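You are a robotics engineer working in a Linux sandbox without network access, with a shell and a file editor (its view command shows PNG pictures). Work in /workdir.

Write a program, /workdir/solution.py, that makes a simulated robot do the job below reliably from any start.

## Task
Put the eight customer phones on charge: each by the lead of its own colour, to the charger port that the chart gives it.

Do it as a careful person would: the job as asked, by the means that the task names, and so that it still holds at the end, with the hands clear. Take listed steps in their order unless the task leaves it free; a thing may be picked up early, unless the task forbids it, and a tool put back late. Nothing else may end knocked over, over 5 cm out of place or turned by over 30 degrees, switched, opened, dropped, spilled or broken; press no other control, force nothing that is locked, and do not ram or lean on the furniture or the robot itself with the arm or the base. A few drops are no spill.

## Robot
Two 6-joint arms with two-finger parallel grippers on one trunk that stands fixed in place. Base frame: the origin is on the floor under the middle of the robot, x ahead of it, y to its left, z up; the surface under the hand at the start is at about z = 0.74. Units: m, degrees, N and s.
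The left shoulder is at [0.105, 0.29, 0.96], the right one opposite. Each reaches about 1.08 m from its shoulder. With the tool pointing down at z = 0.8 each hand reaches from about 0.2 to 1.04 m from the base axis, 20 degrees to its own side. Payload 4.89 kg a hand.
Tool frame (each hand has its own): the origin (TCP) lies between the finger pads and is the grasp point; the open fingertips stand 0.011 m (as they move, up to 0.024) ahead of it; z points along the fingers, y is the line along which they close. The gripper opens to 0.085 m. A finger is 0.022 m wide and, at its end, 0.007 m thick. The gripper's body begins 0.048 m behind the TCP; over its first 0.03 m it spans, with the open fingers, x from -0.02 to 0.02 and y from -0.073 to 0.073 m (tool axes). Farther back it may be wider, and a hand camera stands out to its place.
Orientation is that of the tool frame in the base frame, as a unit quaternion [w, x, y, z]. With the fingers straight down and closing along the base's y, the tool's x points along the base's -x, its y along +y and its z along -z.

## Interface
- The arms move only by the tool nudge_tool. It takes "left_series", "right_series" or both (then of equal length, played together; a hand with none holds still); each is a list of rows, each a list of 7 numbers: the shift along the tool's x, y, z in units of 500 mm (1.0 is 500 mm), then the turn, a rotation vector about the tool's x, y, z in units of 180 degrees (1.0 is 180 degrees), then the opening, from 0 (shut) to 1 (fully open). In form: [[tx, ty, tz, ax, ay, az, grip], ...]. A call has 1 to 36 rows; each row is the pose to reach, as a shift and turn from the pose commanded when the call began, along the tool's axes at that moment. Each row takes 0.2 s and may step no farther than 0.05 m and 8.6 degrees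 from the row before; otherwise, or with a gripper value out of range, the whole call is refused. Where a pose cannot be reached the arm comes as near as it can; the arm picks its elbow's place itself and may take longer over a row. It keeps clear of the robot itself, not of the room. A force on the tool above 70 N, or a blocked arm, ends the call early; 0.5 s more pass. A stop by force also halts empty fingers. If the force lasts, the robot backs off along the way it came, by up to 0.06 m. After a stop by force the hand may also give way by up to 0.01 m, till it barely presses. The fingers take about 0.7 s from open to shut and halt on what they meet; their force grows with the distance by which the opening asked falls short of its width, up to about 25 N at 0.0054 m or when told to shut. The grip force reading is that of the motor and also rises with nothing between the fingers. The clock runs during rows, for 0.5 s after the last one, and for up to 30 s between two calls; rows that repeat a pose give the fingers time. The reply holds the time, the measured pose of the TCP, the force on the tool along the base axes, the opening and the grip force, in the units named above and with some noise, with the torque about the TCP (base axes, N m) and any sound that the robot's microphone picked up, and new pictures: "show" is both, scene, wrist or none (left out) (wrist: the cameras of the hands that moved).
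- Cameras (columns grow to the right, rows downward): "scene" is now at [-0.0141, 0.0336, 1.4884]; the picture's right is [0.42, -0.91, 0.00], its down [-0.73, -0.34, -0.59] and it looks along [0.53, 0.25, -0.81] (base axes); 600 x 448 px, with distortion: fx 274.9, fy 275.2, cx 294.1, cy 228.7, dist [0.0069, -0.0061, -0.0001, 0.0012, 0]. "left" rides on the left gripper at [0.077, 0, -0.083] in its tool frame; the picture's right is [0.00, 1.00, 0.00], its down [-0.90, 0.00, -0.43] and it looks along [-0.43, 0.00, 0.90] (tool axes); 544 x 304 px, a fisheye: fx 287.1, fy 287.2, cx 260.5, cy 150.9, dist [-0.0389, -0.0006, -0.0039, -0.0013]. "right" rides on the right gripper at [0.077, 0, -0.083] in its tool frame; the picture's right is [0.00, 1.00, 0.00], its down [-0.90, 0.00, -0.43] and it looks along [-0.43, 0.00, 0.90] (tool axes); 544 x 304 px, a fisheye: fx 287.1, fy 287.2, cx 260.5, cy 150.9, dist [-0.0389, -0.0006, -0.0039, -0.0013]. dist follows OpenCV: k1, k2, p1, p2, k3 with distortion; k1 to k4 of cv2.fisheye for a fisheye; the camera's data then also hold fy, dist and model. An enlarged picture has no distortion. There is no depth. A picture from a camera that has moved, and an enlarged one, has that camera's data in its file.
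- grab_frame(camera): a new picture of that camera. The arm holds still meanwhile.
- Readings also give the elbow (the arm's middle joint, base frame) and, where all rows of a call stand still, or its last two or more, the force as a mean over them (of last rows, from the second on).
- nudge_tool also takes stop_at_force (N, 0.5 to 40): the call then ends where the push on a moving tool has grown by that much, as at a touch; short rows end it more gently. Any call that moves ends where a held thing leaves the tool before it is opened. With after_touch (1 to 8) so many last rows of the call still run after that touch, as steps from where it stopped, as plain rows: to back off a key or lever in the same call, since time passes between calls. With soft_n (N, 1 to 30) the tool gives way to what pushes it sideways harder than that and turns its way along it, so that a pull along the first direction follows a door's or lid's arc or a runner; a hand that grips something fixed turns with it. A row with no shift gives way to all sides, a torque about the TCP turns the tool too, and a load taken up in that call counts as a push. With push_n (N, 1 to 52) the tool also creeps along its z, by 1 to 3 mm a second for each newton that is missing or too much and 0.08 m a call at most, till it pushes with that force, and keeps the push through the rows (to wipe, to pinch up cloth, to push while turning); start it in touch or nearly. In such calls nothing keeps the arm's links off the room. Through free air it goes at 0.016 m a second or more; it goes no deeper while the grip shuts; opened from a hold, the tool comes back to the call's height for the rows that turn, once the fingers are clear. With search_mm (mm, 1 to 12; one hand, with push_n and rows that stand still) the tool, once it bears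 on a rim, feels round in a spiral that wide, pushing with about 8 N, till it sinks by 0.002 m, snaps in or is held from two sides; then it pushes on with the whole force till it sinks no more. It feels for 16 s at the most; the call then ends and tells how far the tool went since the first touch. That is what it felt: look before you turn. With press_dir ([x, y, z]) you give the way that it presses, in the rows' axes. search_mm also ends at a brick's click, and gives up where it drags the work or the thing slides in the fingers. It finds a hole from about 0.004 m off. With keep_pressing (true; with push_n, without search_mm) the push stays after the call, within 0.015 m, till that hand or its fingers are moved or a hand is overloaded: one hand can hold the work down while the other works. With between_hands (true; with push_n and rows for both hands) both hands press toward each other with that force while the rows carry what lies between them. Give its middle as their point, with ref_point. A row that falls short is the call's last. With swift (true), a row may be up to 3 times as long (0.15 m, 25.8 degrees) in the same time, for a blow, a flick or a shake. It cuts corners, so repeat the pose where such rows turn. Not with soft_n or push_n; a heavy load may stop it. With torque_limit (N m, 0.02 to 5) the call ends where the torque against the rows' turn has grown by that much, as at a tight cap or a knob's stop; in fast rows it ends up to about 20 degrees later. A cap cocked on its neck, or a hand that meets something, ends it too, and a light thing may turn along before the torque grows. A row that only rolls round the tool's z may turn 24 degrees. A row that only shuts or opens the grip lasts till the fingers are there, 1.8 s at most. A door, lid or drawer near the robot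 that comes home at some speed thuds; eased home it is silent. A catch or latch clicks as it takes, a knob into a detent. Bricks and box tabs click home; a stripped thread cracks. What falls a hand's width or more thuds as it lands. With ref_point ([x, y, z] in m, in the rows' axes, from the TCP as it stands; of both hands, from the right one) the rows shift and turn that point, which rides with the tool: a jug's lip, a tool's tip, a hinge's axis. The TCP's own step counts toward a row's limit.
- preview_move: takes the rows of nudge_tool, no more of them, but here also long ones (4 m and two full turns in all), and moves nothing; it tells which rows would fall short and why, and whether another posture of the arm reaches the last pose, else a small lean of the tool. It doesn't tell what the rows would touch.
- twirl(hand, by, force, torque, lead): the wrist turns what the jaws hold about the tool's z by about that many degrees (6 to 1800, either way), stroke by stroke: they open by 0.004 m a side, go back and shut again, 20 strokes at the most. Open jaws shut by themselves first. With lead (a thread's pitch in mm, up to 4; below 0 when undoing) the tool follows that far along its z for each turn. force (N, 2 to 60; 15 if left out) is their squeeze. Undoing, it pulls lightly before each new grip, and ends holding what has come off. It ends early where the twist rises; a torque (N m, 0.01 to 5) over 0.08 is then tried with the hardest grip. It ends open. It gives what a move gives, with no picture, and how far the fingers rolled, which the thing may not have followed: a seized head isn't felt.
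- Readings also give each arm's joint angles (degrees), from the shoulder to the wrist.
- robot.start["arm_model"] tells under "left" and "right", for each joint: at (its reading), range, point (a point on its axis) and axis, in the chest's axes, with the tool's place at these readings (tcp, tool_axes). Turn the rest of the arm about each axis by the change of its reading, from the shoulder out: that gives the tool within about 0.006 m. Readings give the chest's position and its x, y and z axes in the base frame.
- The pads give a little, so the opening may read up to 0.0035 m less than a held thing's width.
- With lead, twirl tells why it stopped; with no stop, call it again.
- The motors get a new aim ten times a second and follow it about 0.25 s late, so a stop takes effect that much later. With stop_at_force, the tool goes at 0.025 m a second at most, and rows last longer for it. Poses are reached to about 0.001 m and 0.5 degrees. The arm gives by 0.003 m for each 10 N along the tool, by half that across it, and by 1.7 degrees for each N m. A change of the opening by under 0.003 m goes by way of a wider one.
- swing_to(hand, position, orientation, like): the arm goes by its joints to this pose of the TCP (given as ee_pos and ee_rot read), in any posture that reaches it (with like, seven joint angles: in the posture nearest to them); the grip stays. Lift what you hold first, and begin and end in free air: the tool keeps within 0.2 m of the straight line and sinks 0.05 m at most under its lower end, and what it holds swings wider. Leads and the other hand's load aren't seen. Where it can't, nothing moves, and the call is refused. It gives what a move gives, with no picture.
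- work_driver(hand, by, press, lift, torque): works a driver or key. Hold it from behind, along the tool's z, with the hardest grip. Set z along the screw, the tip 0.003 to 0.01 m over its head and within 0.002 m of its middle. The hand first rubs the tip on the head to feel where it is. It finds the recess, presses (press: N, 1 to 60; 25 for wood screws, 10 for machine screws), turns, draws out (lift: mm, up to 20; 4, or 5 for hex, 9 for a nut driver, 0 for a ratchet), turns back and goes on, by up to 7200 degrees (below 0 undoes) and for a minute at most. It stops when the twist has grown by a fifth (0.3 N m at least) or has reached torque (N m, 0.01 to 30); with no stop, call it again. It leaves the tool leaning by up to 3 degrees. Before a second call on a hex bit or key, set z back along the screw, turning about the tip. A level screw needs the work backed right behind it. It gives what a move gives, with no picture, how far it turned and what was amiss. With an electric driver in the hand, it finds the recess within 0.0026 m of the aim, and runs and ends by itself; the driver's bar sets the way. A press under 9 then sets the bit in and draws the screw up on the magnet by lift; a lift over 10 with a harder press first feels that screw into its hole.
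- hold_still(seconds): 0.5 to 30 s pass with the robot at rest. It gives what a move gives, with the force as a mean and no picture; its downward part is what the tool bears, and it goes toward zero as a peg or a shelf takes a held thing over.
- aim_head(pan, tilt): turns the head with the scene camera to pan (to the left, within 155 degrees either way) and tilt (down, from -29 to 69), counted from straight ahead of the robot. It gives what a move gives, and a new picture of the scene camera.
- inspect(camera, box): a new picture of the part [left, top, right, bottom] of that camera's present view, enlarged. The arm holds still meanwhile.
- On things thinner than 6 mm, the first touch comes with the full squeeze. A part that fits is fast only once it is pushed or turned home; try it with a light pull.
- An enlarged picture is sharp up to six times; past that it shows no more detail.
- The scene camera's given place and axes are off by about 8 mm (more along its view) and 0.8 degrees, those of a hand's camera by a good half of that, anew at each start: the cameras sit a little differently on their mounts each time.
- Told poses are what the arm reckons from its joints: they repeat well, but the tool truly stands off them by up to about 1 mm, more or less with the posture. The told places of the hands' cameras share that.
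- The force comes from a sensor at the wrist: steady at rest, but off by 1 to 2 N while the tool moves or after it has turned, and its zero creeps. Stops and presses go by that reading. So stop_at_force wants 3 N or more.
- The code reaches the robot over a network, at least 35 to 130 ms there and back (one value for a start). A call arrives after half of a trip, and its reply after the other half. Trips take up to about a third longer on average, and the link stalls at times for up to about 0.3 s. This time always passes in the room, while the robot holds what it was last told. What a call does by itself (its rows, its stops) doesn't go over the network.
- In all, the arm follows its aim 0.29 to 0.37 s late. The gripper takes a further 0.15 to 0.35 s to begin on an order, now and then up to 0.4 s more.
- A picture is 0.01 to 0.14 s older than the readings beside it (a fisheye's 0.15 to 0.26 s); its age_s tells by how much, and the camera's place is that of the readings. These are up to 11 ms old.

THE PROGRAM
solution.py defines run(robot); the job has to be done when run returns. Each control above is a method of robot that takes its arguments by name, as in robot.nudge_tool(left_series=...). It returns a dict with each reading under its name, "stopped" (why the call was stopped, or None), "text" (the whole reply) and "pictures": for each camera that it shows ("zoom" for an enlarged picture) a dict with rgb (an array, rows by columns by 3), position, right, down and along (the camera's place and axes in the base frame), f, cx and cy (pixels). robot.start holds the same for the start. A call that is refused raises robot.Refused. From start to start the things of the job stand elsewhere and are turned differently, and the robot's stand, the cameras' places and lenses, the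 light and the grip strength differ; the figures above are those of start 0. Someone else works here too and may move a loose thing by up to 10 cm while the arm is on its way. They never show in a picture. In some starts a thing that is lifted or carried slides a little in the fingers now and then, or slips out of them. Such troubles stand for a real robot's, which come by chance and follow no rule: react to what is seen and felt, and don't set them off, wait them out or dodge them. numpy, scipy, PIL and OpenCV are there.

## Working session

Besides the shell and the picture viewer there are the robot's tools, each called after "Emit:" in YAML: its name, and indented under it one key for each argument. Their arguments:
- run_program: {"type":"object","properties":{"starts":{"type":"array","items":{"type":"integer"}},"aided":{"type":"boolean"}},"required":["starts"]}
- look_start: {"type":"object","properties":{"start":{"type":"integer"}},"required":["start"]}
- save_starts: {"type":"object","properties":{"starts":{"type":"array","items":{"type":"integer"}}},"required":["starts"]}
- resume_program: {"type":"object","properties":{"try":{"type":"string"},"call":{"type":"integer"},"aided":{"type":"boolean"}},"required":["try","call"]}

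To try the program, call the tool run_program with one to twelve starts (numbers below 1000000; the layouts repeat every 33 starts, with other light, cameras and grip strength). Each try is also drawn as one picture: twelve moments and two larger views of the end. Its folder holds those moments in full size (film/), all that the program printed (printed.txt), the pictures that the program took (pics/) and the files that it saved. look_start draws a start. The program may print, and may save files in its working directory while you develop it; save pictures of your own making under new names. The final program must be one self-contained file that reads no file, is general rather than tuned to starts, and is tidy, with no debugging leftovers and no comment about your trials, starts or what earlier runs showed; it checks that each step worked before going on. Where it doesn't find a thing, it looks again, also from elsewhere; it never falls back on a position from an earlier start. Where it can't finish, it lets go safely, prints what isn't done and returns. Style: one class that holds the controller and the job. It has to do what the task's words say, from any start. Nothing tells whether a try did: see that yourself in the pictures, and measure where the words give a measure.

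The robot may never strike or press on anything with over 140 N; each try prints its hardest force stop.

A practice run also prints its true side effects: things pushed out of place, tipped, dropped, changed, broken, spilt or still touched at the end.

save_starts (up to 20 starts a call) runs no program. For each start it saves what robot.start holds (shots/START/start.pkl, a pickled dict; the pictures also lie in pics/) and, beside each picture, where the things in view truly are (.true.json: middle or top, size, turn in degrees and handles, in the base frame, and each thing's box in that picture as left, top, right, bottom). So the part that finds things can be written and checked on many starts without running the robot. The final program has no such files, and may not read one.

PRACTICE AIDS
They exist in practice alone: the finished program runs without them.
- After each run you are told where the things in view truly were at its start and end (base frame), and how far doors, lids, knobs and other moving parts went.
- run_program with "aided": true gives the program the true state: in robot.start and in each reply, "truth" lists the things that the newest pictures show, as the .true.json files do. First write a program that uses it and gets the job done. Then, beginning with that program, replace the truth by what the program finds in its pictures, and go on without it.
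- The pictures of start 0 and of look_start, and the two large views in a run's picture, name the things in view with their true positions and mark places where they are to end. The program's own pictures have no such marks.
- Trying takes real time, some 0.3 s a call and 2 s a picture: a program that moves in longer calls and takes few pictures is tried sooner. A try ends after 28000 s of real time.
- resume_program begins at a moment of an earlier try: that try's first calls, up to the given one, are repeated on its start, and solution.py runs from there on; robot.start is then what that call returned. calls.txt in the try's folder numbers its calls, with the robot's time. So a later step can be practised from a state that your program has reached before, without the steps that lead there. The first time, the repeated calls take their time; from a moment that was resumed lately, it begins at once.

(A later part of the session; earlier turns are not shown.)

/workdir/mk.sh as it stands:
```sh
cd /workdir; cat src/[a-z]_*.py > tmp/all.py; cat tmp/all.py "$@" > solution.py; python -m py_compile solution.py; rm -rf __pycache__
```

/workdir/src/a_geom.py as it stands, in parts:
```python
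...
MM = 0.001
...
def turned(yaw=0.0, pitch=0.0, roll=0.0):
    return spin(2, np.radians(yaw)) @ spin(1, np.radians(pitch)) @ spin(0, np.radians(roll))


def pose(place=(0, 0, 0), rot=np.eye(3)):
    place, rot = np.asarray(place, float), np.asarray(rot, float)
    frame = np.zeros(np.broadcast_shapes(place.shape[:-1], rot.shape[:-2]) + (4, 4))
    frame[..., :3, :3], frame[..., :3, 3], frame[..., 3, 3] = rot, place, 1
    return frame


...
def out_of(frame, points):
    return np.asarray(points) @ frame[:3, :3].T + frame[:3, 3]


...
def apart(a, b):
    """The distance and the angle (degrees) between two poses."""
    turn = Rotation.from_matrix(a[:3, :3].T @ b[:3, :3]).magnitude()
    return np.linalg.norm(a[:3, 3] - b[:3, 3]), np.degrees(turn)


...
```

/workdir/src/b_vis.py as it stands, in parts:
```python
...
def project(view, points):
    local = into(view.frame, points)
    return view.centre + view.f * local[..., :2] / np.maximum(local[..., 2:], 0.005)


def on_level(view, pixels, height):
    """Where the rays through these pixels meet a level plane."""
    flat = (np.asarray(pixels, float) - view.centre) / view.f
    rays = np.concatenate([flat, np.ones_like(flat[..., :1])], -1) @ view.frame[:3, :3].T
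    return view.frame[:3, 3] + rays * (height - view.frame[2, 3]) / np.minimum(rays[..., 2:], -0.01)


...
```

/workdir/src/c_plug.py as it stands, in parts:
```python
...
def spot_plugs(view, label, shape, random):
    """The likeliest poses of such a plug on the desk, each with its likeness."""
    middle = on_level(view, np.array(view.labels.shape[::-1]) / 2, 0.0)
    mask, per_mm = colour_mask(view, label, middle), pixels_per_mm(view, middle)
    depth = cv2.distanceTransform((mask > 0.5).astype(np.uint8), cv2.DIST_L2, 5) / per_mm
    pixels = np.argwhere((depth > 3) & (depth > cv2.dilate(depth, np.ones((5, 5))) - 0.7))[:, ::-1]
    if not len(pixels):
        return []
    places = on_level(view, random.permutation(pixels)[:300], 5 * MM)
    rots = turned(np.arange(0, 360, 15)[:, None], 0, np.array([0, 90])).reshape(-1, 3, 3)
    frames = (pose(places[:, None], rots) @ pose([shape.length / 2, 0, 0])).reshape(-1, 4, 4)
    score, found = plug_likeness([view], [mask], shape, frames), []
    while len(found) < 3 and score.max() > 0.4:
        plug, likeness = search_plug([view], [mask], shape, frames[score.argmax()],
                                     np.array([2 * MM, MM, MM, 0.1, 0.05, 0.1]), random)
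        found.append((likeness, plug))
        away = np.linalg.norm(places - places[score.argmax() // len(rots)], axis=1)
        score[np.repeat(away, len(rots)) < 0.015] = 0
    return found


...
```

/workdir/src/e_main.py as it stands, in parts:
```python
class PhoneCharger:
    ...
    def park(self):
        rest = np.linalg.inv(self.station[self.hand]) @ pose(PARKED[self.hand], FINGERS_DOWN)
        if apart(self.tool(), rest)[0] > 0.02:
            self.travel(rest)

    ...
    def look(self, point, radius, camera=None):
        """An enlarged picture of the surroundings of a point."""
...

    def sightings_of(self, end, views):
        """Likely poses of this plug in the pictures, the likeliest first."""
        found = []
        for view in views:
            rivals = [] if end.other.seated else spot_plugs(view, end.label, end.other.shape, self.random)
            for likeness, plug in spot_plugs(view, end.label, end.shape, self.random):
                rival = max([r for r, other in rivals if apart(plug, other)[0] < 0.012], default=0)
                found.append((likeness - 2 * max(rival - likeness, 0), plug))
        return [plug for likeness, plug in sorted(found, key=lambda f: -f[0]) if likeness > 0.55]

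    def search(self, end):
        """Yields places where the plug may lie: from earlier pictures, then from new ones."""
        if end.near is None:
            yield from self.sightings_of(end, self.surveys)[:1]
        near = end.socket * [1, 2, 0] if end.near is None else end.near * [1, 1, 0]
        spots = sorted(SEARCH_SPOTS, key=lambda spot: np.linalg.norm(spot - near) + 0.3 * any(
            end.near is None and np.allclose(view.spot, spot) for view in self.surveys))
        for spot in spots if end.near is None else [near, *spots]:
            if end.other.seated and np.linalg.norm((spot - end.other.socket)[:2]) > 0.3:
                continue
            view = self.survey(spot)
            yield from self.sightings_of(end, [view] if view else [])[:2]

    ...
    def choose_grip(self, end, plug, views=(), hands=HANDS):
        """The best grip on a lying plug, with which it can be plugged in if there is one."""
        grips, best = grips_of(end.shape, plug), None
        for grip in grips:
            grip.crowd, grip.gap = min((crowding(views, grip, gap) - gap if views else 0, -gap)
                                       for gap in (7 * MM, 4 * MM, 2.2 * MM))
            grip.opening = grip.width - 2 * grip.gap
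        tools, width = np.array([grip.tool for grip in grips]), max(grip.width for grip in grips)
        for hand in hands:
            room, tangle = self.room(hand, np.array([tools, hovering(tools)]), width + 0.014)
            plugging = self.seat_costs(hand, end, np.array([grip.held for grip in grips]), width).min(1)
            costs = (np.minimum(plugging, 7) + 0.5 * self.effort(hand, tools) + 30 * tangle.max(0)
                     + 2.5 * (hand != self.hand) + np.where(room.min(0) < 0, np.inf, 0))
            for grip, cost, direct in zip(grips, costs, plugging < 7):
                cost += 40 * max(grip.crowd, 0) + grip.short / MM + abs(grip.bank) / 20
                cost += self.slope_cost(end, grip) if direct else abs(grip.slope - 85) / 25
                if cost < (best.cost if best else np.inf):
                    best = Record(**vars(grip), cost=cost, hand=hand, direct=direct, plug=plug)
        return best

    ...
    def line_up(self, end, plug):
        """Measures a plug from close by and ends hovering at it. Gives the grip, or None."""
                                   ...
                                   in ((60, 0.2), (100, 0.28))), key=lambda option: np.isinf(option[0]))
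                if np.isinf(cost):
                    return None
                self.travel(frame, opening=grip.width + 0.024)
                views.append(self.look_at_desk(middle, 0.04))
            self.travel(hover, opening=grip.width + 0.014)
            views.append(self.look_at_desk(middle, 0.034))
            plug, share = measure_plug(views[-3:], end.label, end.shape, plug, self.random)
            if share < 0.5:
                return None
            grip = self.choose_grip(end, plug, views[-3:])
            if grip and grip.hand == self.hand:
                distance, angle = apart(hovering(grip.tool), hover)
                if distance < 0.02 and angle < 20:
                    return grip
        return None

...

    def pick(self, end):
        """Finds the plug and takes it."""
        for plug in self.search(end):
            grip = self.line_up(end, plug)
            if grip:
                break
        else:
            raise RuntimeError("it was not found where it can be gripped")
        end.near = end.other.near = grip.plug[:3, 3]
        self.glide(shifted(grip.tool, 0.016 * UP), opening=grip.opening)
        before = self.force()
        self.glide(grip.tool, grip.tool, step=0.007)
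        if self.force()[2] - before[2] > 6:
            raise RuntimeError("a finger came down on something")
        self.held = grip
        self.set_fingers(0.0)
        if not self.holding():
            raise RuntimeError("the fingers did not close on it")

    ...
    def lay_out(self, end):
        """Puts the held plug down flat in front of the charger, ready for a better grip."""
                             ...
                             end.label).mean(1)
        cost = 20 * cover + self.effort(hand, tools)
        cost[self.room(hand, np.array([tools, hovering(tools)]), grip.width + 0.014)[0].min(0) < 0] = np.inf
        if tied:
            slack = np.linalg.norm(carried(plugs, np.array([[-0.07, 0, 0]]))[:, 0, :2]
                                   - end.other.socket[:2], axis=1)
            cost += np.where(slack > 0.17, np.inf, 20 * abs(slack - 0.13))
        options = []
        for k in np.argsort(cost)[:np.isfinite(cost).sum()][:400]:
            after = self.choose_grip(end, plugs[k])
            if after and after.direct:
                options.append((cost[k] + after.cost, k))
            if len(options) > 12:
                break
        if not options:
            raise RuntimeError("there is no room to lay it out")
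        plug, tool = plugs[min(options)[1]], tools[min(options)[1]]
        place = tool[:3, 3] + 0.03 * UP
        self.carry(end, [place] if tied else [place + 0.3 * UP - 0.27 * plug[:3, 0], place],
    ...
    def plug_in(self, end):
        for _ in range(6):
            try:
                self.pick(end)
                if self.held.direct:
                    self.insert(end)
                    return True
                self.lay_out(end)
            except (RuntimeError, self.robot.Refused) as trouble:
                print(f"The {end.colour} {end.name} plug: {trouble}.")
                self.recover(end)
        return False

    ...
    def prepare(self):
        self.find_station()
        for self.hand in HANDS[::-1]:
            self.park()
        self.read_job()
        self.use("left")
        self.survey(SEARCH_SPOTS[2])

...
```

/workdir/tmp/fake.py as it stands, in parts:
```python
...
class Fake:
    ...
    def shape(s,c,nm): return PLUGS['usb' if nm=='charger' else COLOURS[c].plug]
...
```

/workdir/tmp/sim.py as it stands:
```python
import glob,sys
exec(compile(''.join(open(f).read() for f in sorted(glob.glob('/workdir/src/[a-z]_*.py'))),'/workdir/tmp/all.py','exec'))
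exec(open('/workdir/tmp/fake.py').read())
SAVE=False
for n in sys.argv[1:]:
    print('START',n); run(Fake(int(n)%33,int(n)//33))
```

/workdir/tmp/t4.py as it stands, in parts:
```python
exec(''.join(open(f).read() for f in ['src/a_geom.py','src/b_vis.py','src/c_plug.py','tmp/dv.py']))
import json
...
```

```bash
cd /workdir; python - <<'E'
s=open('src/c_plug.py').read()
s=s.replace("np.array([2 * MM, MM, MM, 0.1, 0.05, 0.1]), random)\n        found.append((likeness, plug))\n","""np.array([2 * MM, MM, MM, 0.1, 0.07, 0.07]), random)
        yaw, _, roll = Rotation.from_matrix(plug[:3, :3]).as_euler("ZYX", degrees=True)
        middle = on_level(view, project(view, out_of(plug, [-shape.length / 2, 0, 0])), 5 * MM)
        found.append((likeness, pose(middle, turned(yaw, 0, 90 * round(roll / 90)))
                      @ pose([shape.length / 2, 0, 0])))
""")
s=s.replace("away = np.linalg.norm(places - places[score.argmax() // len(rots)], axis=1)\n        score[np.repeat(away, len(rots)) < 0.015] = 0","for spot in (places[score.argmax() // len(rots)], middle):\n            score[np.repeat(np.linalg.norm(places - spot, axis=1), len(rots)) < 0.016] = 0")
open('src/c_plug.py','w').write(s)
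s=open('src/e_main.py').read()
a=s.index('    def sightings_of'); b=s.index('    def search')
s=s[:a]+'''    def sightings_of(self, end, views):
        """Likely poses of this plug and, if that is loose too, of the lead's other one."""
        found = []
        for view in views:
            spotted = {e.name: [] if e.seated else spot_plugs(view, e.label, e.shape, self.random)
                       for e in (end, end.other)}
            for which in (end, end.other):
                for likeness, plug in spotted[which.name]:
                    slim = which.name == "charger" and any(
                        rival > likeness - 0.08 and apart(plug, other)[0] < 0.012
                        for rival, other in spotted["phone"])
                    if likeness > 0.72:
                        found.append((likeness - 0.3 * slim - 0.15 * (which is not end), which, plug))
        return [sighting[1:] for sighting in sorted(found, key=lambda sighting: -sighting[0])]

'''+s[b:]
s=s.replace("self.sightings_of(end, self.surveys)[:1]","self.sightings_of(end, self.surveys)[:2]")
s=s.replace('''        """Finds the plug and takes it."""
        for plug in self.search(end):
            grip = self.line_up(end, plug)
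            if grip:
                break''','''        """Finds the wanted plug, or else the lead's other one, and takes it."""
        for end, plug in self.search(wanted):
            grip = self.line_up(end, plug)
            if grip and grip.crowd < 0.12:
                break''').replace("def pick(self, end)","def pick(self, wanted)")
s=s.replace("cost=cost, hand=hand, direct=direct, plug=plug)","cost=cost, hand=hand, direct=direct, plug=plug, end=end)")
s=s.replace('''width).min(1)
            costs = (np.minimum''','''width).min(1)
            if end.name == "phone" and not end.other.seated:
                plugging[:] = np.inf
            costs = (np.minimum''')
s=s.replace("                self.lay_out(end)\n            except","                self.lay_out(self.held.end)\n            except").replace("            self.lay_out(end)\n        elif","            self.lay_out(self.held.end)\n        elif")
s=s.replace("if share < 0.5:\n                return None","if share < 0.55:\n                return None")
# lay-out: filter by reach of a follow-up grip cheaply, wider search
s=s.replace("for k in np.argsort(cost)[:np.isfinite(cost).sum()][:400]:","for k in np.argsort(cost)[:np.isfinite(cost).sum()]:").replace("""            after = self.choose_grip(end, plugs[k])
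""","""            after = self.choose_grip(end, plugs[k]) if self.random.random() < 0.3 else None
""")
open('src/e_main.py','w').write(s)
E
cat > tmp/main.py <<'E'
LIMIT = 400
def main(job):
    job.prepare()
    for end in job.ends[:4]:
        if not job.plug_in(end): break
        job.look(np.array([0.02, 0.09, 0.1]), 0.2, 'scene')
    job.park(); job.look(np.array([0.02, 0.09, 0.1]), 0.2, 'scene')
E
sh mk.sh tmp/main.py; (python tmp/sim.py 0  > tmp/o.txt & python tmp/sim.py 1 > tmp/o2.txt; wait); grep -h 'START\|^The\|END\|Error\|File' tmp/o.txt tmp/o2.txt | uniq -c | cut -c1-400
```

```text
      1 START 0
      1 The red charger plug: it was not found where it can be gripped.
      1 [32 42 4] TROUBLE RuntimeError: it was not found where it can be gripped
      1 The red charger plug: it was not found where it can be gripped.
      1 [49 64 5] TROUBLE RuntimeError: it was not found where it can be gripped
      1 The red charger plug: it was not found where it can be gripped.
      1 [66 87 7] TROUBLE RuntimeError: it was not found where it can be gripped
      1 The red charger plug: it was not found where it can be gripped.
      1 [83 110 8] TROUBLE RuntimeError: it was not found where it can be gripped
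      1 The red charger plug: it was not found where it can be gripped.
      1 [100 133 10] TROUBLE RuntimeError: it was not found where it can be gripped
      1 The red charger plug: it was not found where it can be gripped.
      1 [117 156 11] TROUBLE RuntimeError: it was not found where it can be gripped
      1 [400 679 38] END seated 14 pics 123 real 38 TROUBLE:rec TROUBLE:rec TROUBLE:rec TROUBLE:rec TROUBLE:rec TROUBLE:rec lay:blc lay:yec lay:grc lay:grp lay:whc lay:pic
      1 START 1
      1 The red charger plug: it did not go into its socket.
      1 [60 99 6] TROUBLE RuntimeError: it did not go into its socket
      1 The blue phone plug: there is no room to lay it out.
      1 [146 253 15] TROUBLE RuntimeError: there is no room to lay it out
      1 The white phone plug: there is no room to lay it out.
      1 [282 472 28] TROUBLE RuntimeError: there is no room to lay it out
      1 The pink phone plug: there is no room to lay it out.
      1 [412 703 38] TROUBLE RuntimeError: there is no room to lay it out
      1 The pink phone plug: the fingers did not close on it.
      1 [436 732 40] TROUBLE RuntimeError: the fingers did not close on it
      1 The pink phone plug: the fingers did not close on it.
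      1 [447 745 41] TROUBLE RuntimeError: the fingers did not close on it
      1 [465 775 42] END seated 16 pics 118 real 42 lay:rec MISS:rec MISS:rec MISS:rec TROUBLE:rec lay:rec lay:rep lay:blc lay:blp TROUBLE:blp lay:blp lay:yec lay:grp lay:whp TROUBLE:whp lay:orp lay:puc lay:pip TROUBLE:pip lay:pip TROUBLE:pip TROUBLE:pip
```

Emit:
run_program:
  starts: [0,1,5,8]

```text
start 0: the program ran to its end; ended at 214 s after 156 calls; force stops 0; side effects: none; picture: runs/009_start0/film.png
truly, at the start (base frame, m): red lead middle [0.725, 0.514, 0.743]; red charger plug middle [0.746, 0.415, 0.745], turned 23.0 degrees; red phone plug middle [0.781, 0.431, 0.744], turned 79.0 degrees; blue lead middle [0.771, 0.449, 0.745]; blue charger plug middle [0.736, 0.356, 0.744], turned -10.0 degrees; blue phone plug middle [0.774, 0.35, 0.744], turned 58.0 degrees; yellow lead middle [0.659, 0.485, 0.743]; yellow charger plug middle [0.588, 0.413, 0.744], turned -34.0 degrees; yellow phone plug middle [0.619, 0.39, 0.745], turned -33.0 degrees; green lead middle [0.327, 0.477, 0.742]; green charger plug middle [0.364, 0.383, 0.744], turned 33.0 degrees; green phone plug middle [0.396, 0.404, 0.744], turned 126.0 degrees; white lead middle [0.385, -0.08, 0.742]; white charger plug middle [0.36, 0.018, 0.744], turned 3.0 degrees; white phone plug middle [0.398, 0.02, 0.744], turned 85.0 degrees; orange lead middle [0.51, -0.064, 0.742]
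truly, at the end (base frame, m): red lead middle [0.725, 0.514, 0.743]; red charger plug middle [0.746, 0.415, 0.745], turned 23.0 degrees; red phone plug middle [0.781, 0.431, 0.744], turned 79.0 degrees; blue lead middle [0.771, 0.449, 0.745]; blue charger plug middle [0.736, 0.356, 0.744], turned -10.0 degrees; blue phone plug middle [0.774, 0.35, 0.744], turned 58.0 degrees; yellow lead middle [0.659, 0.485, 0.743]; yellow charger plug middle [0.588, 0.413, 0.744], turned -34.0 degrees; yellow phone plug middle [0.619, 0.39, 0.745], turned -33.0 degrees; green lead middle [0.327, 0.477, 0.742]; green charger plug middle [0.364, 0.383, 0.744], turned 33.0 degrees; green phone plug middle [0.396, 0.404, 0.744], turned 126.0 degrees; white lead middle [0.385, -0.08, 0.742]; white charger plug middle [0.36, 0.018, 0.744], turned 3.0 degrees; white phone plug middle [0.398, 0.02, 0.744], turned 85.0 degrees; orange lead middle [0.51, -0.064, 0.742]
The red charger plug: it was not found where it can be gripped.
The red charger plug: it was not found where it can be gripped.
The red charger plug: it was not found where it can be gripped.
The red charger plug: it was not found where it can be gripped.
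The red charger plug: it was not found where it can be gripped.
The red charger plug: it was not found where it can be gripped.
END seated 0 pics 75 real 329 TROUBLE:rec TROUBLE:rec TROUBLE:rec TROUBLE:rec TROUBLE:rec TROUBLE:rec

start 1: the program ran to its end; ended at 348 s after 226 calls; force stops 0; side effects: none; picture: runs/009_start1/film.png
truly, at the start (base frame, m): red lead middle [0.861, 0.414, 0.742]; blue lead middle [0.814, 0.544, 0.742]; blue charger plug middle [0.775, 0.45, 0.744], turned -12.0 degrees; blue phone plug middle [0.812, 0.443, 0.744], turned 141.0 degrees; yellow lead middle [0.66, 0.552, 0.742]; yellow charger plug middle [0.683, 0.453, 0.744], turned 24.0 degrees; yellow phone plug middle [0.718, 0.468, 0.745], turned -18.0 degrees; green lead middle [0.531, 0.452, 0.742]; green charger plug middle [0.554, 0.354, 0.744], turned 24.0 degrees; green phone plug middle [0.588, 0.369, 0.744], turned 117.0 degrees; white lead middle [0.522, 0.094, 0.742]; white charger plug middle [0.557, 0.188, 0.744], turned -31.0 degrees; white phone plug middle [0.589, 0.169, 0.744], turned 50.0 degrees; orange lead middle [0.658, -0.074, 0.742]; orange charger plug middle [0.64, 0.025, 0.744], turned -1.0 degrees; orange phone plug middle [0.678, 0.026, 0.745], turned -19.0 degrees
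truly, at the end (base frame, m): red lead middle [0.739, 0.393, 0.873]; red charger plug middle [0.678, 0.328, 0.814], turned -92.0 degrees; red phone plug middle [0.788, 0.373, 0.893], turned -88.0 degrees; blue lead middle [0.666, 0.381, 0.78]; blue charger plug middle [0.678, 0.359, 0.813], turned -88.0 degrees; blue phone plug middle [0.601, 0.273, 0.746], turned -29.0 degrees; yellow lead middle [0.652, 0.55, 0.742]; yellow charger plug middle [0.681, 0.454, 0.744], turned 31.0 degrees; yellow phone plug middle [0.714, 0.468, 0.745], turned 4.0 degrees; green lead middle [0.531, 0.452, 0.742]; green charger plug middle [0.554, 0.354, 0.744], turned 24.0 degrees; green phone plug middle [0.588, 0.369, 0.744], turned 134.0 degrees; white lead middle [0.522, 0.094, 0.742]; white charger plug middle [0.557, 0.188, 0.744], turned -31.0 degrees; white phone plug middle [0.589, 0.169, 0.744], turned 50.0 degrees; orange lead middle [0.658, -0.074, 0.742]
The blue phone plug: there is no room to lay it out.
The blue phone plug: there is no room to lay it out.
The blue phone plug: it was not found where it can be gripped.
The blue phone plug: it was not found where it can be gripped.
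The blue phone plug: it was not found where it can be gripped.
The blue phone plug: it was not found where it can be gripped.
END seated 3 pics 88 real 588 lay:rec lay:blc lay:blp TROUBLE:blp lay:blp TROUBLE:blp TROUBLE:blp TROUBLE:blp TROUBLE:blp TROUBLE:blp

start 5: the program ran to its end; ended at 314 s after 193 calls; force stops 0; side effects: none; picture: runs/009_start5/film.png
truly, at the start (base frame, m): red lead middle [0.738, 0.623, 0.744]; red charger plug middle [0.748, 0.521, 0.744], turned 16.0 degrees; red phone plug middle [0.783, 0.535, 0.744], turned 22.0 degrees; blue lead middle [0.689, 0.626, 0.742]; blue charger plug middle [0.648, 0.534, 0.744], turned -14.0 degrees; blue phone plug middle [0.683, 0.525, 0.744], turned 66.0 degrees; yellow lead middle [0.591, 0.589, 0.742]; yellow charger plug middle [0.568, 0.491, 0.744], turned -2.0 degrees; yellow phone plug middle [0.606, 0.488, 0.745], turned -45.0 degrees; green lead middle [0.373, 0.573, 0.742]; green charger plug middle [0.397, 0.475, 0.744], turned 25.0 degrees; green phone plug middle [0.432, 0.491, 0.744], turned 118.0 degrees; white lead middle [0.483, 0.069, 0.742]; white charger plug middle [0.443, 0.162, 0.744], turned 12.0 degrees; white phone plug middle [0.48, 0.17, 0.744], turned 94.0 degrees; orange lead middle [0.585, -0.024, 0.742]
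truly, at the end (base frame, m): red lead middle [0.584, 0.402, 0.87]; red charger plug middle [0.528, 0.379, 0.815], turned -91.0 degrees; red phone plug middle [0.638, 0.423, 0.893], turned 94.0 degrees; blue lead middle [0.563, 0.392, 0.851]; blue charger plug middle [0.528, 0.409, 0.813], turned -90.0 degrees; blue phone plug middle [0.643, 0.343, 0.866], turned 90.0 degrees; yellow lead middle [0.59, 0.589, 0.742]; yellow charger plug middle [0.568, 0.491, 0.744], turned -2.0 degrees; yellow phone plug middle [0.606, 0.488, 0.745], turned -172.0 degrees; green lead middle [0.371, 0.573, 0.742]; green charger plug middle [0.397, 0.475, 0.744], turned 25.0 degrees; green phone plug middle [0.431, 0.492, 0.744], turned 144.0 degrees; white lead middle [0.483, 0.069, 0.742]; white charger plug middle [0.443, 0.162, 0.744], turned 12.0 degrees; white phone plug middle [0.48, 0.17, 0.744], turned 94.0 degrees; orange lead middle [0.585, -0.024, 0.742]
The blue phone plug: it did not go into its socket.
The blue phone plug: it was not found where it can be gripped.
The blue phone plug: it was not found where it can be gripped.
The blue phone plug: it was not found where it can be gripped.
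The blue phone plug: it was not found where it can be gripped.
END seated 3 pics 64 real 606 lay:rec MISS:rec MISS:rec lay:blc lay:blp MISS:blp TROUBLE:blp TROUBLE:blp TROUBLE:blp TROUBLE:blp TROUBLE:blp

start 8: the program ran to its end; ended at 224 s after 139 calls; force stops 0; side effects: none; picture: runs/009_start8/film.png
truly, at the start (base frame, m): red lead middle [0.897, 0.594, 0.742]; red charger plug middle [0.895, 0.493, 0.744], turned 9.0 degrees; red phone plug middle [0.932, 0.499, 0.744], turned 101.0 degrees; blue lead middle [0.837, 0.484, 0.742]; blue phone plug middle [0.9, 0.408, 0.744], turned 127.0 degrees; yellow lead middle [0.758, 0.61, 0.742]; yellow charger plug middle [0.702, 0.526, 0.744], turned -23.0 degrees; yellow phone plug middle [0.736, 0.51, 0.745], turned -65.0 degrees; green lead middle [0.574, 0.535, 0.742]; green charger plug middle [0.553, 0.436, 0.744], turned -1.0 degrees; green phone plug middle [0.591, 0.436, 0.744], turned 92.0 degrees; white lead middle [0.572, 0.116, 0.742]; white charger plug middle [0.549, 0.214, 0.744], turned 3.0 degrees; white phone plug middle [0.586, 0.216, 0.744], turned 85.0 degrees; orange lead middle [0.722, 0.018, 0.743]; orange charger plug middle [0.709, 0.117, 0.744], turned -2.0 degrees
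truly, at the end (base frame, m): red lead middle [0.738, 0.452, 0.891]; red charger plug middle [0.678, 0.379, 0.813], turned -90.0 degrees; red phone plug middle [0.788, 0.423, 0.893], turned -92.0 degrees; blue lead middle [0.838, 0.484, 0.742]; blue phone plug middle [0.902, 0.409, 0.744], turned 149.0 degrees; yellow lead middle [0.754, 0.612, 0.742]; yellow charger plug middle [0.702, 0.526, 0.744], turned -22.0 degrees; yellow phone plug middle [0.736, 0.51, 0.745], turned 161.0 degrees; green lead middle [0.574, 0.535, 0.742]; green charger plug middle [0.553, 0.436, 0.744], turned -1.0 degrees; green phone plug middle [0.591, 0.436, 0.744], turned 92.0 degrees; white lead middle [0.572, 0.116, 0.742]; white charger plug middle [0.549, 0.214, 0.744], turned 3.0 degrees; white phone plug middle [0.586, 0.216, 0.744], turned 85.0 degrees; orange lead middle [0.722, 0.018, 0.743]; orange charger plug middle [0.709, 0.117, 0.744], turned -2.0 degrees
The blue charger plug: there is no room to lay it out.
The blue charger plug: there is no room to lay it out.
The blue charger plug: there is no room to lay it out.
The blue charger plug: there is no room to lay it out.
The blue charger plug: there is no room to lay it out.
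The blue charger plug: there is no room to lay it out.
END seated 2 pics 44 real 378 lay:rec lay:blp TROUBLE:blc lay:blp TROUBLE:blc lay:blp TROUBLE:blc lay:blp TROUBLE:blc lay:blp TROUBLE:blc lay:blp TROUBLE:blc
```

```bash
cd /workdir; sed -n '/===== red charger/,/TROUBLE/p' runs/009_start5/log.txt | grep -v spotted | awk '/ mv /{ if (ph==0) next} {print} /hold v/{ph=1} /PUSH/{ph=0}' | cut -c1-230
```

```text
[16 21 44] ===== red charger
[18 23 49] survey [-0.09  0.21  0.  ] 9
[20 26 54] survey [0.19 0.21 0.  ] 10
[20 26 54] line up red charger (222.9 205.7 5.0 | -75 0 0)
[24 30 63] measured [11, 12] (223.3 205.7 4.3 | -75 -1 1) 0.92
[24 30 63] GRIP left direct 0 slope 90 side 1 width 17 open 31 crowd -0.01 short 0.8 bank 1 cost 8.1
[27 34 69] lay out
[34 51 112] survey [-0.15 -0.03  0.  ] 13
[34 51 113] line up red charger (-147.9 -29.6 5.0 | -113 0 0)
[38 55 122] measured [14, 15] (-148.8 -29.5 4.2 | -114 7 1) 0.96
[38 55 122] GRIP left direct 1 slope 35 side 1 width 17 open 31 crowd -0.01 short 0.0 bank 1 cost 0.4
[43 66 145] hold v16 (-0.6 0.0 -0.1 | 0.4 -2.0 -0.3) [0.72 0.55 0.37 0.46 0.33]
[44 68 148]   mv l 4 (-19.5 74.5 99.2 | 1 -37 -0) err [-0.1 -0.5 -0.1] F [ 1.2  0.2 -0.2] w 17.2 
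[45 70 153]   mv l 12 (-19.1 75.0 90.1 | 1 -37 -0) err [ 0.3 -0.  13.8] F [ 2.3 -0.2 -0.1] w 17.2 stopped in row 9 (left hand): the force on the tool changed by as much as was asked; the commanded pose now lies on the row's line, 
[46 71 157]   mv l 2 (-19.8 74.9 97.8 | 1 -37 -0) err [-0.4 -0.1  0.5] F [0.3 0.1 0.3] w 17.2 
[47 83 187]   mv l 3 (-21.7 76.3 89.4 | 0 -41 -1) err [-2.3  1.3 -7.9] F [ 0.1 -0.9  1.7] w 17.2 stopped in row 3 (left hand): it sank and bears again, or is held from two sides; the commanded pose is now the measured one the left
[47 83 187] PUSH False (-2.4 -1.1 0.7 | 0.4 3.7 0.2)
[49 85 193] hold v17 (0.4 0.3 -0.1 | -1.9 -1.7 0.7) [0.69 0.47 0.52 0.45 0.35]
[50 86 196]   mv l 4 (-20.5 75.7 99.9 | -2 -39 1) err [-0.3  0.1  0.8] F [0.2 0.3 0.4] w 17.2 
[51 89 201]   mv l 12 (-20.2 75.8 89.4 | -2 -39 1) err [ 0.   0.2 13.3] F [ 2.4 -0.4  0.4] w 17.2 stopped in row 9 (left hand): the force on the tool changed by as much as was asked; the commanded pose now lies on the row's line, 
[52 90 204]   mv l 2 (-20.0 76.0 96.9 | -2 -39 0) err [ 0.2  0.4 -0.2] F [ 0.2 -0.3 -0.5] w 17.2 
[53 95 213]   mv l 3 (-21.0 75.7 88.7 | -2 -40 1) err [-0.8  0.1 -8.4] F [ 0.7 -0.7  1.7] w 16.7 stopped in row 3 (left hand): it sank and bears again, or is held from two sides; the commanded pose is now the measured one the left
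[53 95 213] PUSH False (-1.3 -0.4 -0.0 | -0.1 1.9 -0.6)
[55 96 219] hold v18 (-0.0 0.0 -0.2 | -0.5 -0.2 -0.2) [0.68 0.59 0.44 0.46 0.34]
[56 98 222]   mv l 4 (-20.1 76.3 99.2 | -1 -39 -0) err [0.4 0.4 0.2] F [ 0.  -0.7  0. ] w 16.7 
[57 100 228]   mv l 12 (-20.5 76.2 88.6 | -2 -39 0) err [-0.   0.3 12.6] F [ 1.6 -0.6  0.4] w 16.7 stopped in row 10 (left hand): the force on the tool changed by as much as was asked; the commanded pose now lies on the row's line
[57 100 228] PUSH True (-0.7 -0.3 -0.1 | -0.1 0.4 0.1)
[59 103 233] DONE red charger
[60 103 234] ===== red phone
[62 105 238] survey [-0.18  0.04  0.  ] 20
[62 105 238] line up red phone (-185.0 21.2 5.0 | -172 0 0)
[66 109 244] measured [21, 22] (-184.3 21.2 4.6 | -169 9 -10) 0.92
[66 109 244] GRIP left direct 1 slope 42 side 1 width 13 open 27 crowd -0.01 short 0.0 bank -10 cost 0.8
[71 118 260] hold v23 (0.1 -0.1 0.2 | 1.6 -3.8 -0.6) [0.63 0.46 0.43 0.42 0.54]
[72 119 263]   mv l 4 (110.1 96.1 175.4 | 92 -46 -1) err [-0.4 -0.9  0.3] F [ 0.9  1.2 -5.6] w 13.2 
[73 121 267]   mv l 11 (111.3 96.2 171.7 | 93 -46 -1) err [ 0.8 -0.8 17.6] F [-0.4  0.5  1.9] w 13.2 stopped in row 7 (left hand): the force on the tool changed by as much as was asked; the commanded pose now lies on the row's lin
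[74 122 269]   mv l 1 (108.9 97.8 172.7 | 92 -46 -1) err [-1.6  0.8 -0.4] F [-0.3  0.2 -0.2] w 13.2 
[75 127 276]   mv l 3 (110.8 96.2 163.3 | 92 -51 -1) err [ 0.3 -0.8 -9.8] F [-0.8  0.2  0.6] w 13.2 stopped in row 3 (left hand): it sank and bears again, or is held from two sides; the commanded pose is now the measured one the l
[75 127 276] PUSH True (0.6 0.3 -1.4 | 0.2 5.3 -0.1)
[77 129 279] DONE red phone
[78 129 280] ===== blue charger
[78 129 280] line up blue charger (117.7 218.3 5.0 | -103 0 -0)
[82 135 289] measured [25, 26] (117.2 218.7 4.4 | -99 -1 -0) 0.93
[84 143 298] measured [25, 26, 27] (117.2 219.2 3.7 | -99 -1 -0) 0.94
[84 143 298] GRIP left direct 0 slope 102 side -1 width 17 open 31 crowd -0.01 short 1.0 bank -0 cost 9.6
[87 147 302] lay out
[94 164 331] survey [-0.24 -0.15  0.  ] 28
[94 164 331] line up blue charger (-238.7 -149.7 5.0 | -112 0 0)
[98 172 341] measured [29, 30] (-238.6 -150.4 3.4 | -112 10 1) 0.95
[98 172 341] GRIP left direct 1 slope 35 side 1 width 17 open 31 crowd -0.01 short 0.0 bank 1 cost 0.7
[103 183 359] hold v31 (-0.1 0.0 0.1 | -2.0 -1.8 -0.3) [0.65 0.46 0.47 0.39 0.43]
[104 185 363]   mv l 4 (-18.9 106.0 99.9 | -1 -37 -1) err [0.2 0.2 0. ] F [-1.1 -0.8  4.9] w 17.2 
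[105 187 369]   mv l 12 (-18.7 106.0 87.6 | -1 -37 -1) err [ 0.4  0.2 10.7] F [ 1.5 -0.5  0.6] w 17.2 stopped in row 11 (left hand): the force on the tool changed by as much as was asked; the commanded pose now lies on the row's l
[105 187 369] PUSH True (1.1 -0.1 -0.6 | -0.1 0.4 0.3)
[107 190 373] DONE blue charger
[108 190 374] ===== blue phone
[110 193 378] survey [-0.17  0.04  0.  ] 33
[110 193 378] line up blue phone (-107.5 -18.6 5.0 | -136 0 0)
[114 197 385] measured [34, 35] (-106.9 -18.0 4.2 | -136 15 -11) 0.85
[114 197 385] GRIP left direct 0 slope 80 side -1 width 13 open 27 crowd -0.01 short 0.0 bank -11 cost 7.9
[117 201 390] lay out
[123 210 411] survey [-0.18  0.    0.  ] 36
[123 210 411] line up blue phone (-153.3 24.4 5.0 | -150 0 0)
[127 218 423] measured [37, 38] (-154.2 23.2 5.0 | -149 0 43) 0.90
[127 218 424] GRIP left direct 1 slope 50 side 1 width 13 open 27 crowd -0.01 short 1.2 bank 43 cost 5.8
[132 227 444] hold v39 (0.0 0.0 0.0 | -0.0 -0.0 0.0) [0.42 0.25 0.41 0.26 0.31]
[133 229 448]   mv l 4 (109.7 62.8 179.1 | 90 -50 -0) err [-0.3  0.5  0. ] F [ 1.4  1.1 -5.6] w 11.2 
[134 230 453]   mv l 11 (110.4 62.2 176.1 | 90 -50 -0) err [ 0.4 -0.1 18. ] F [-0.5 -0.5  1.1] w 10.8 stopped in row 7 (left hand): the force on the tool changed by as much as was asked; the commanded pose now lies on the row's li
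[135 231 455]   mv l 1 (109.3 62.1 176.8 | 90 -50 0) err [-0.7 -0.2 -0.3] F [ 0.5 -0.2  1.4] w 10.8 
[136 248 503]   mv l 3 (107.2 61.6 173.8 | 92 -50 0) err [-2.8 -0.7 -3.3] F [ 2.  -2.1  7.9] w 10.8  the left tool went since the first touch: [-0.003, -0.0003, -0.0024]
[136 248 503] PUSH False (-3.8 -3.4 0.7 | -1.5 0.0 -0.0)
[137 250 508] TROUBLE RuntimeError: it did not go into its socket
```

View /workdir/runs/009_start5/film.png

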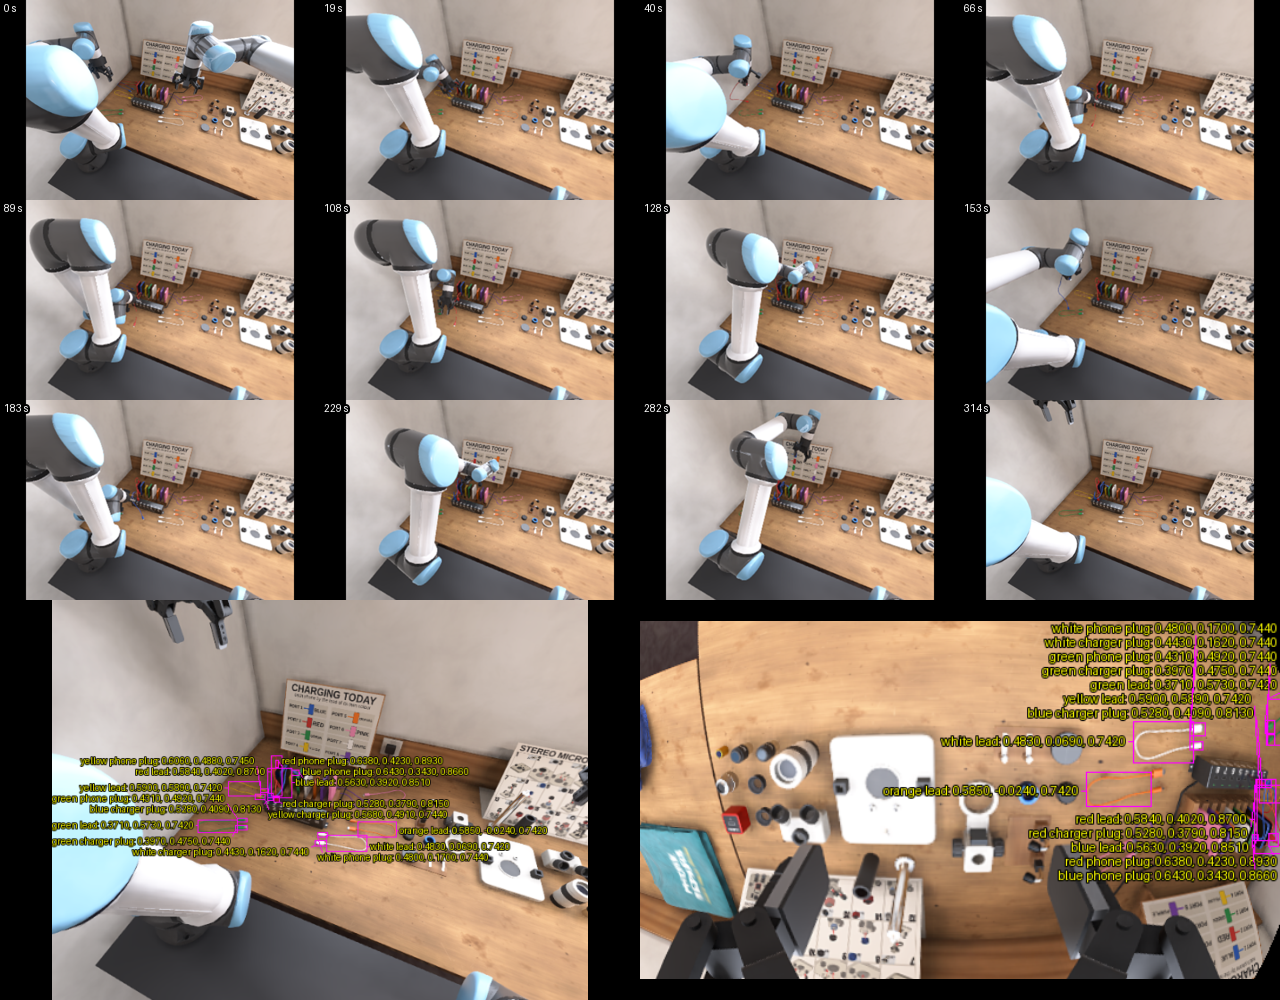

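```bash
cd /workdir && ls . src tmp runs | head -150 && wc -l src/* && cat mk.sh && cat tmp/main.py
```

```text
.:
mk.sh
pics
runs
shots
solution.py
src
start0
tmp

runs:
003_start0
004_start0
004_start1
004_start10
004_start11
004_start2
004_start3
004_start4
004_start5
004_start6
004_start7
004_start8
004_start9
005_start0
006_start0
007_start0
008_start0
008_start1
008_start5
008_start8
009_start0
009_start1
009_start5
009_start8

src:
a_geom.py
b_vis.py
c_plug.py
d_grip.py
e_main.py
z_dev.py

tmp:
a.png
all.py
b.png
ba.py
ba2.py
base.py
dv.py
env.py
fake.py
kin.py
layouts.pkl
lib.py
main.py
mont.py
o.txt
o2.txt
pm.py
rect.py
sim.py
t1.py
t2.py
t3.py
t4.py
t5.py
  239 src/a_geom.py
  160 src/b_vis.py
  227 src/c_plug.py
   51 src/d_grip.py
  655 src/e_main.py
   69 src/z_dev.py
 1401 total
cd /workdir; cat src/[a-z]_*.py > tmp/all.py; cat tmp/all.py "$@" > solution.py; python -m py_compile solution.py; rm -rf __pycache__
LIMIT = 400
def main(job):
    job.prepare()
    for end in job.ends[:4]:
        if not job.plug_in(end): break
        job.look(np.array([0.02, 0.09, 0.1]), 0.2, 'scene')
    job.park(); job.look(np.array([0.02, 0.09, 0.1]), 0.2, 'scene')
```

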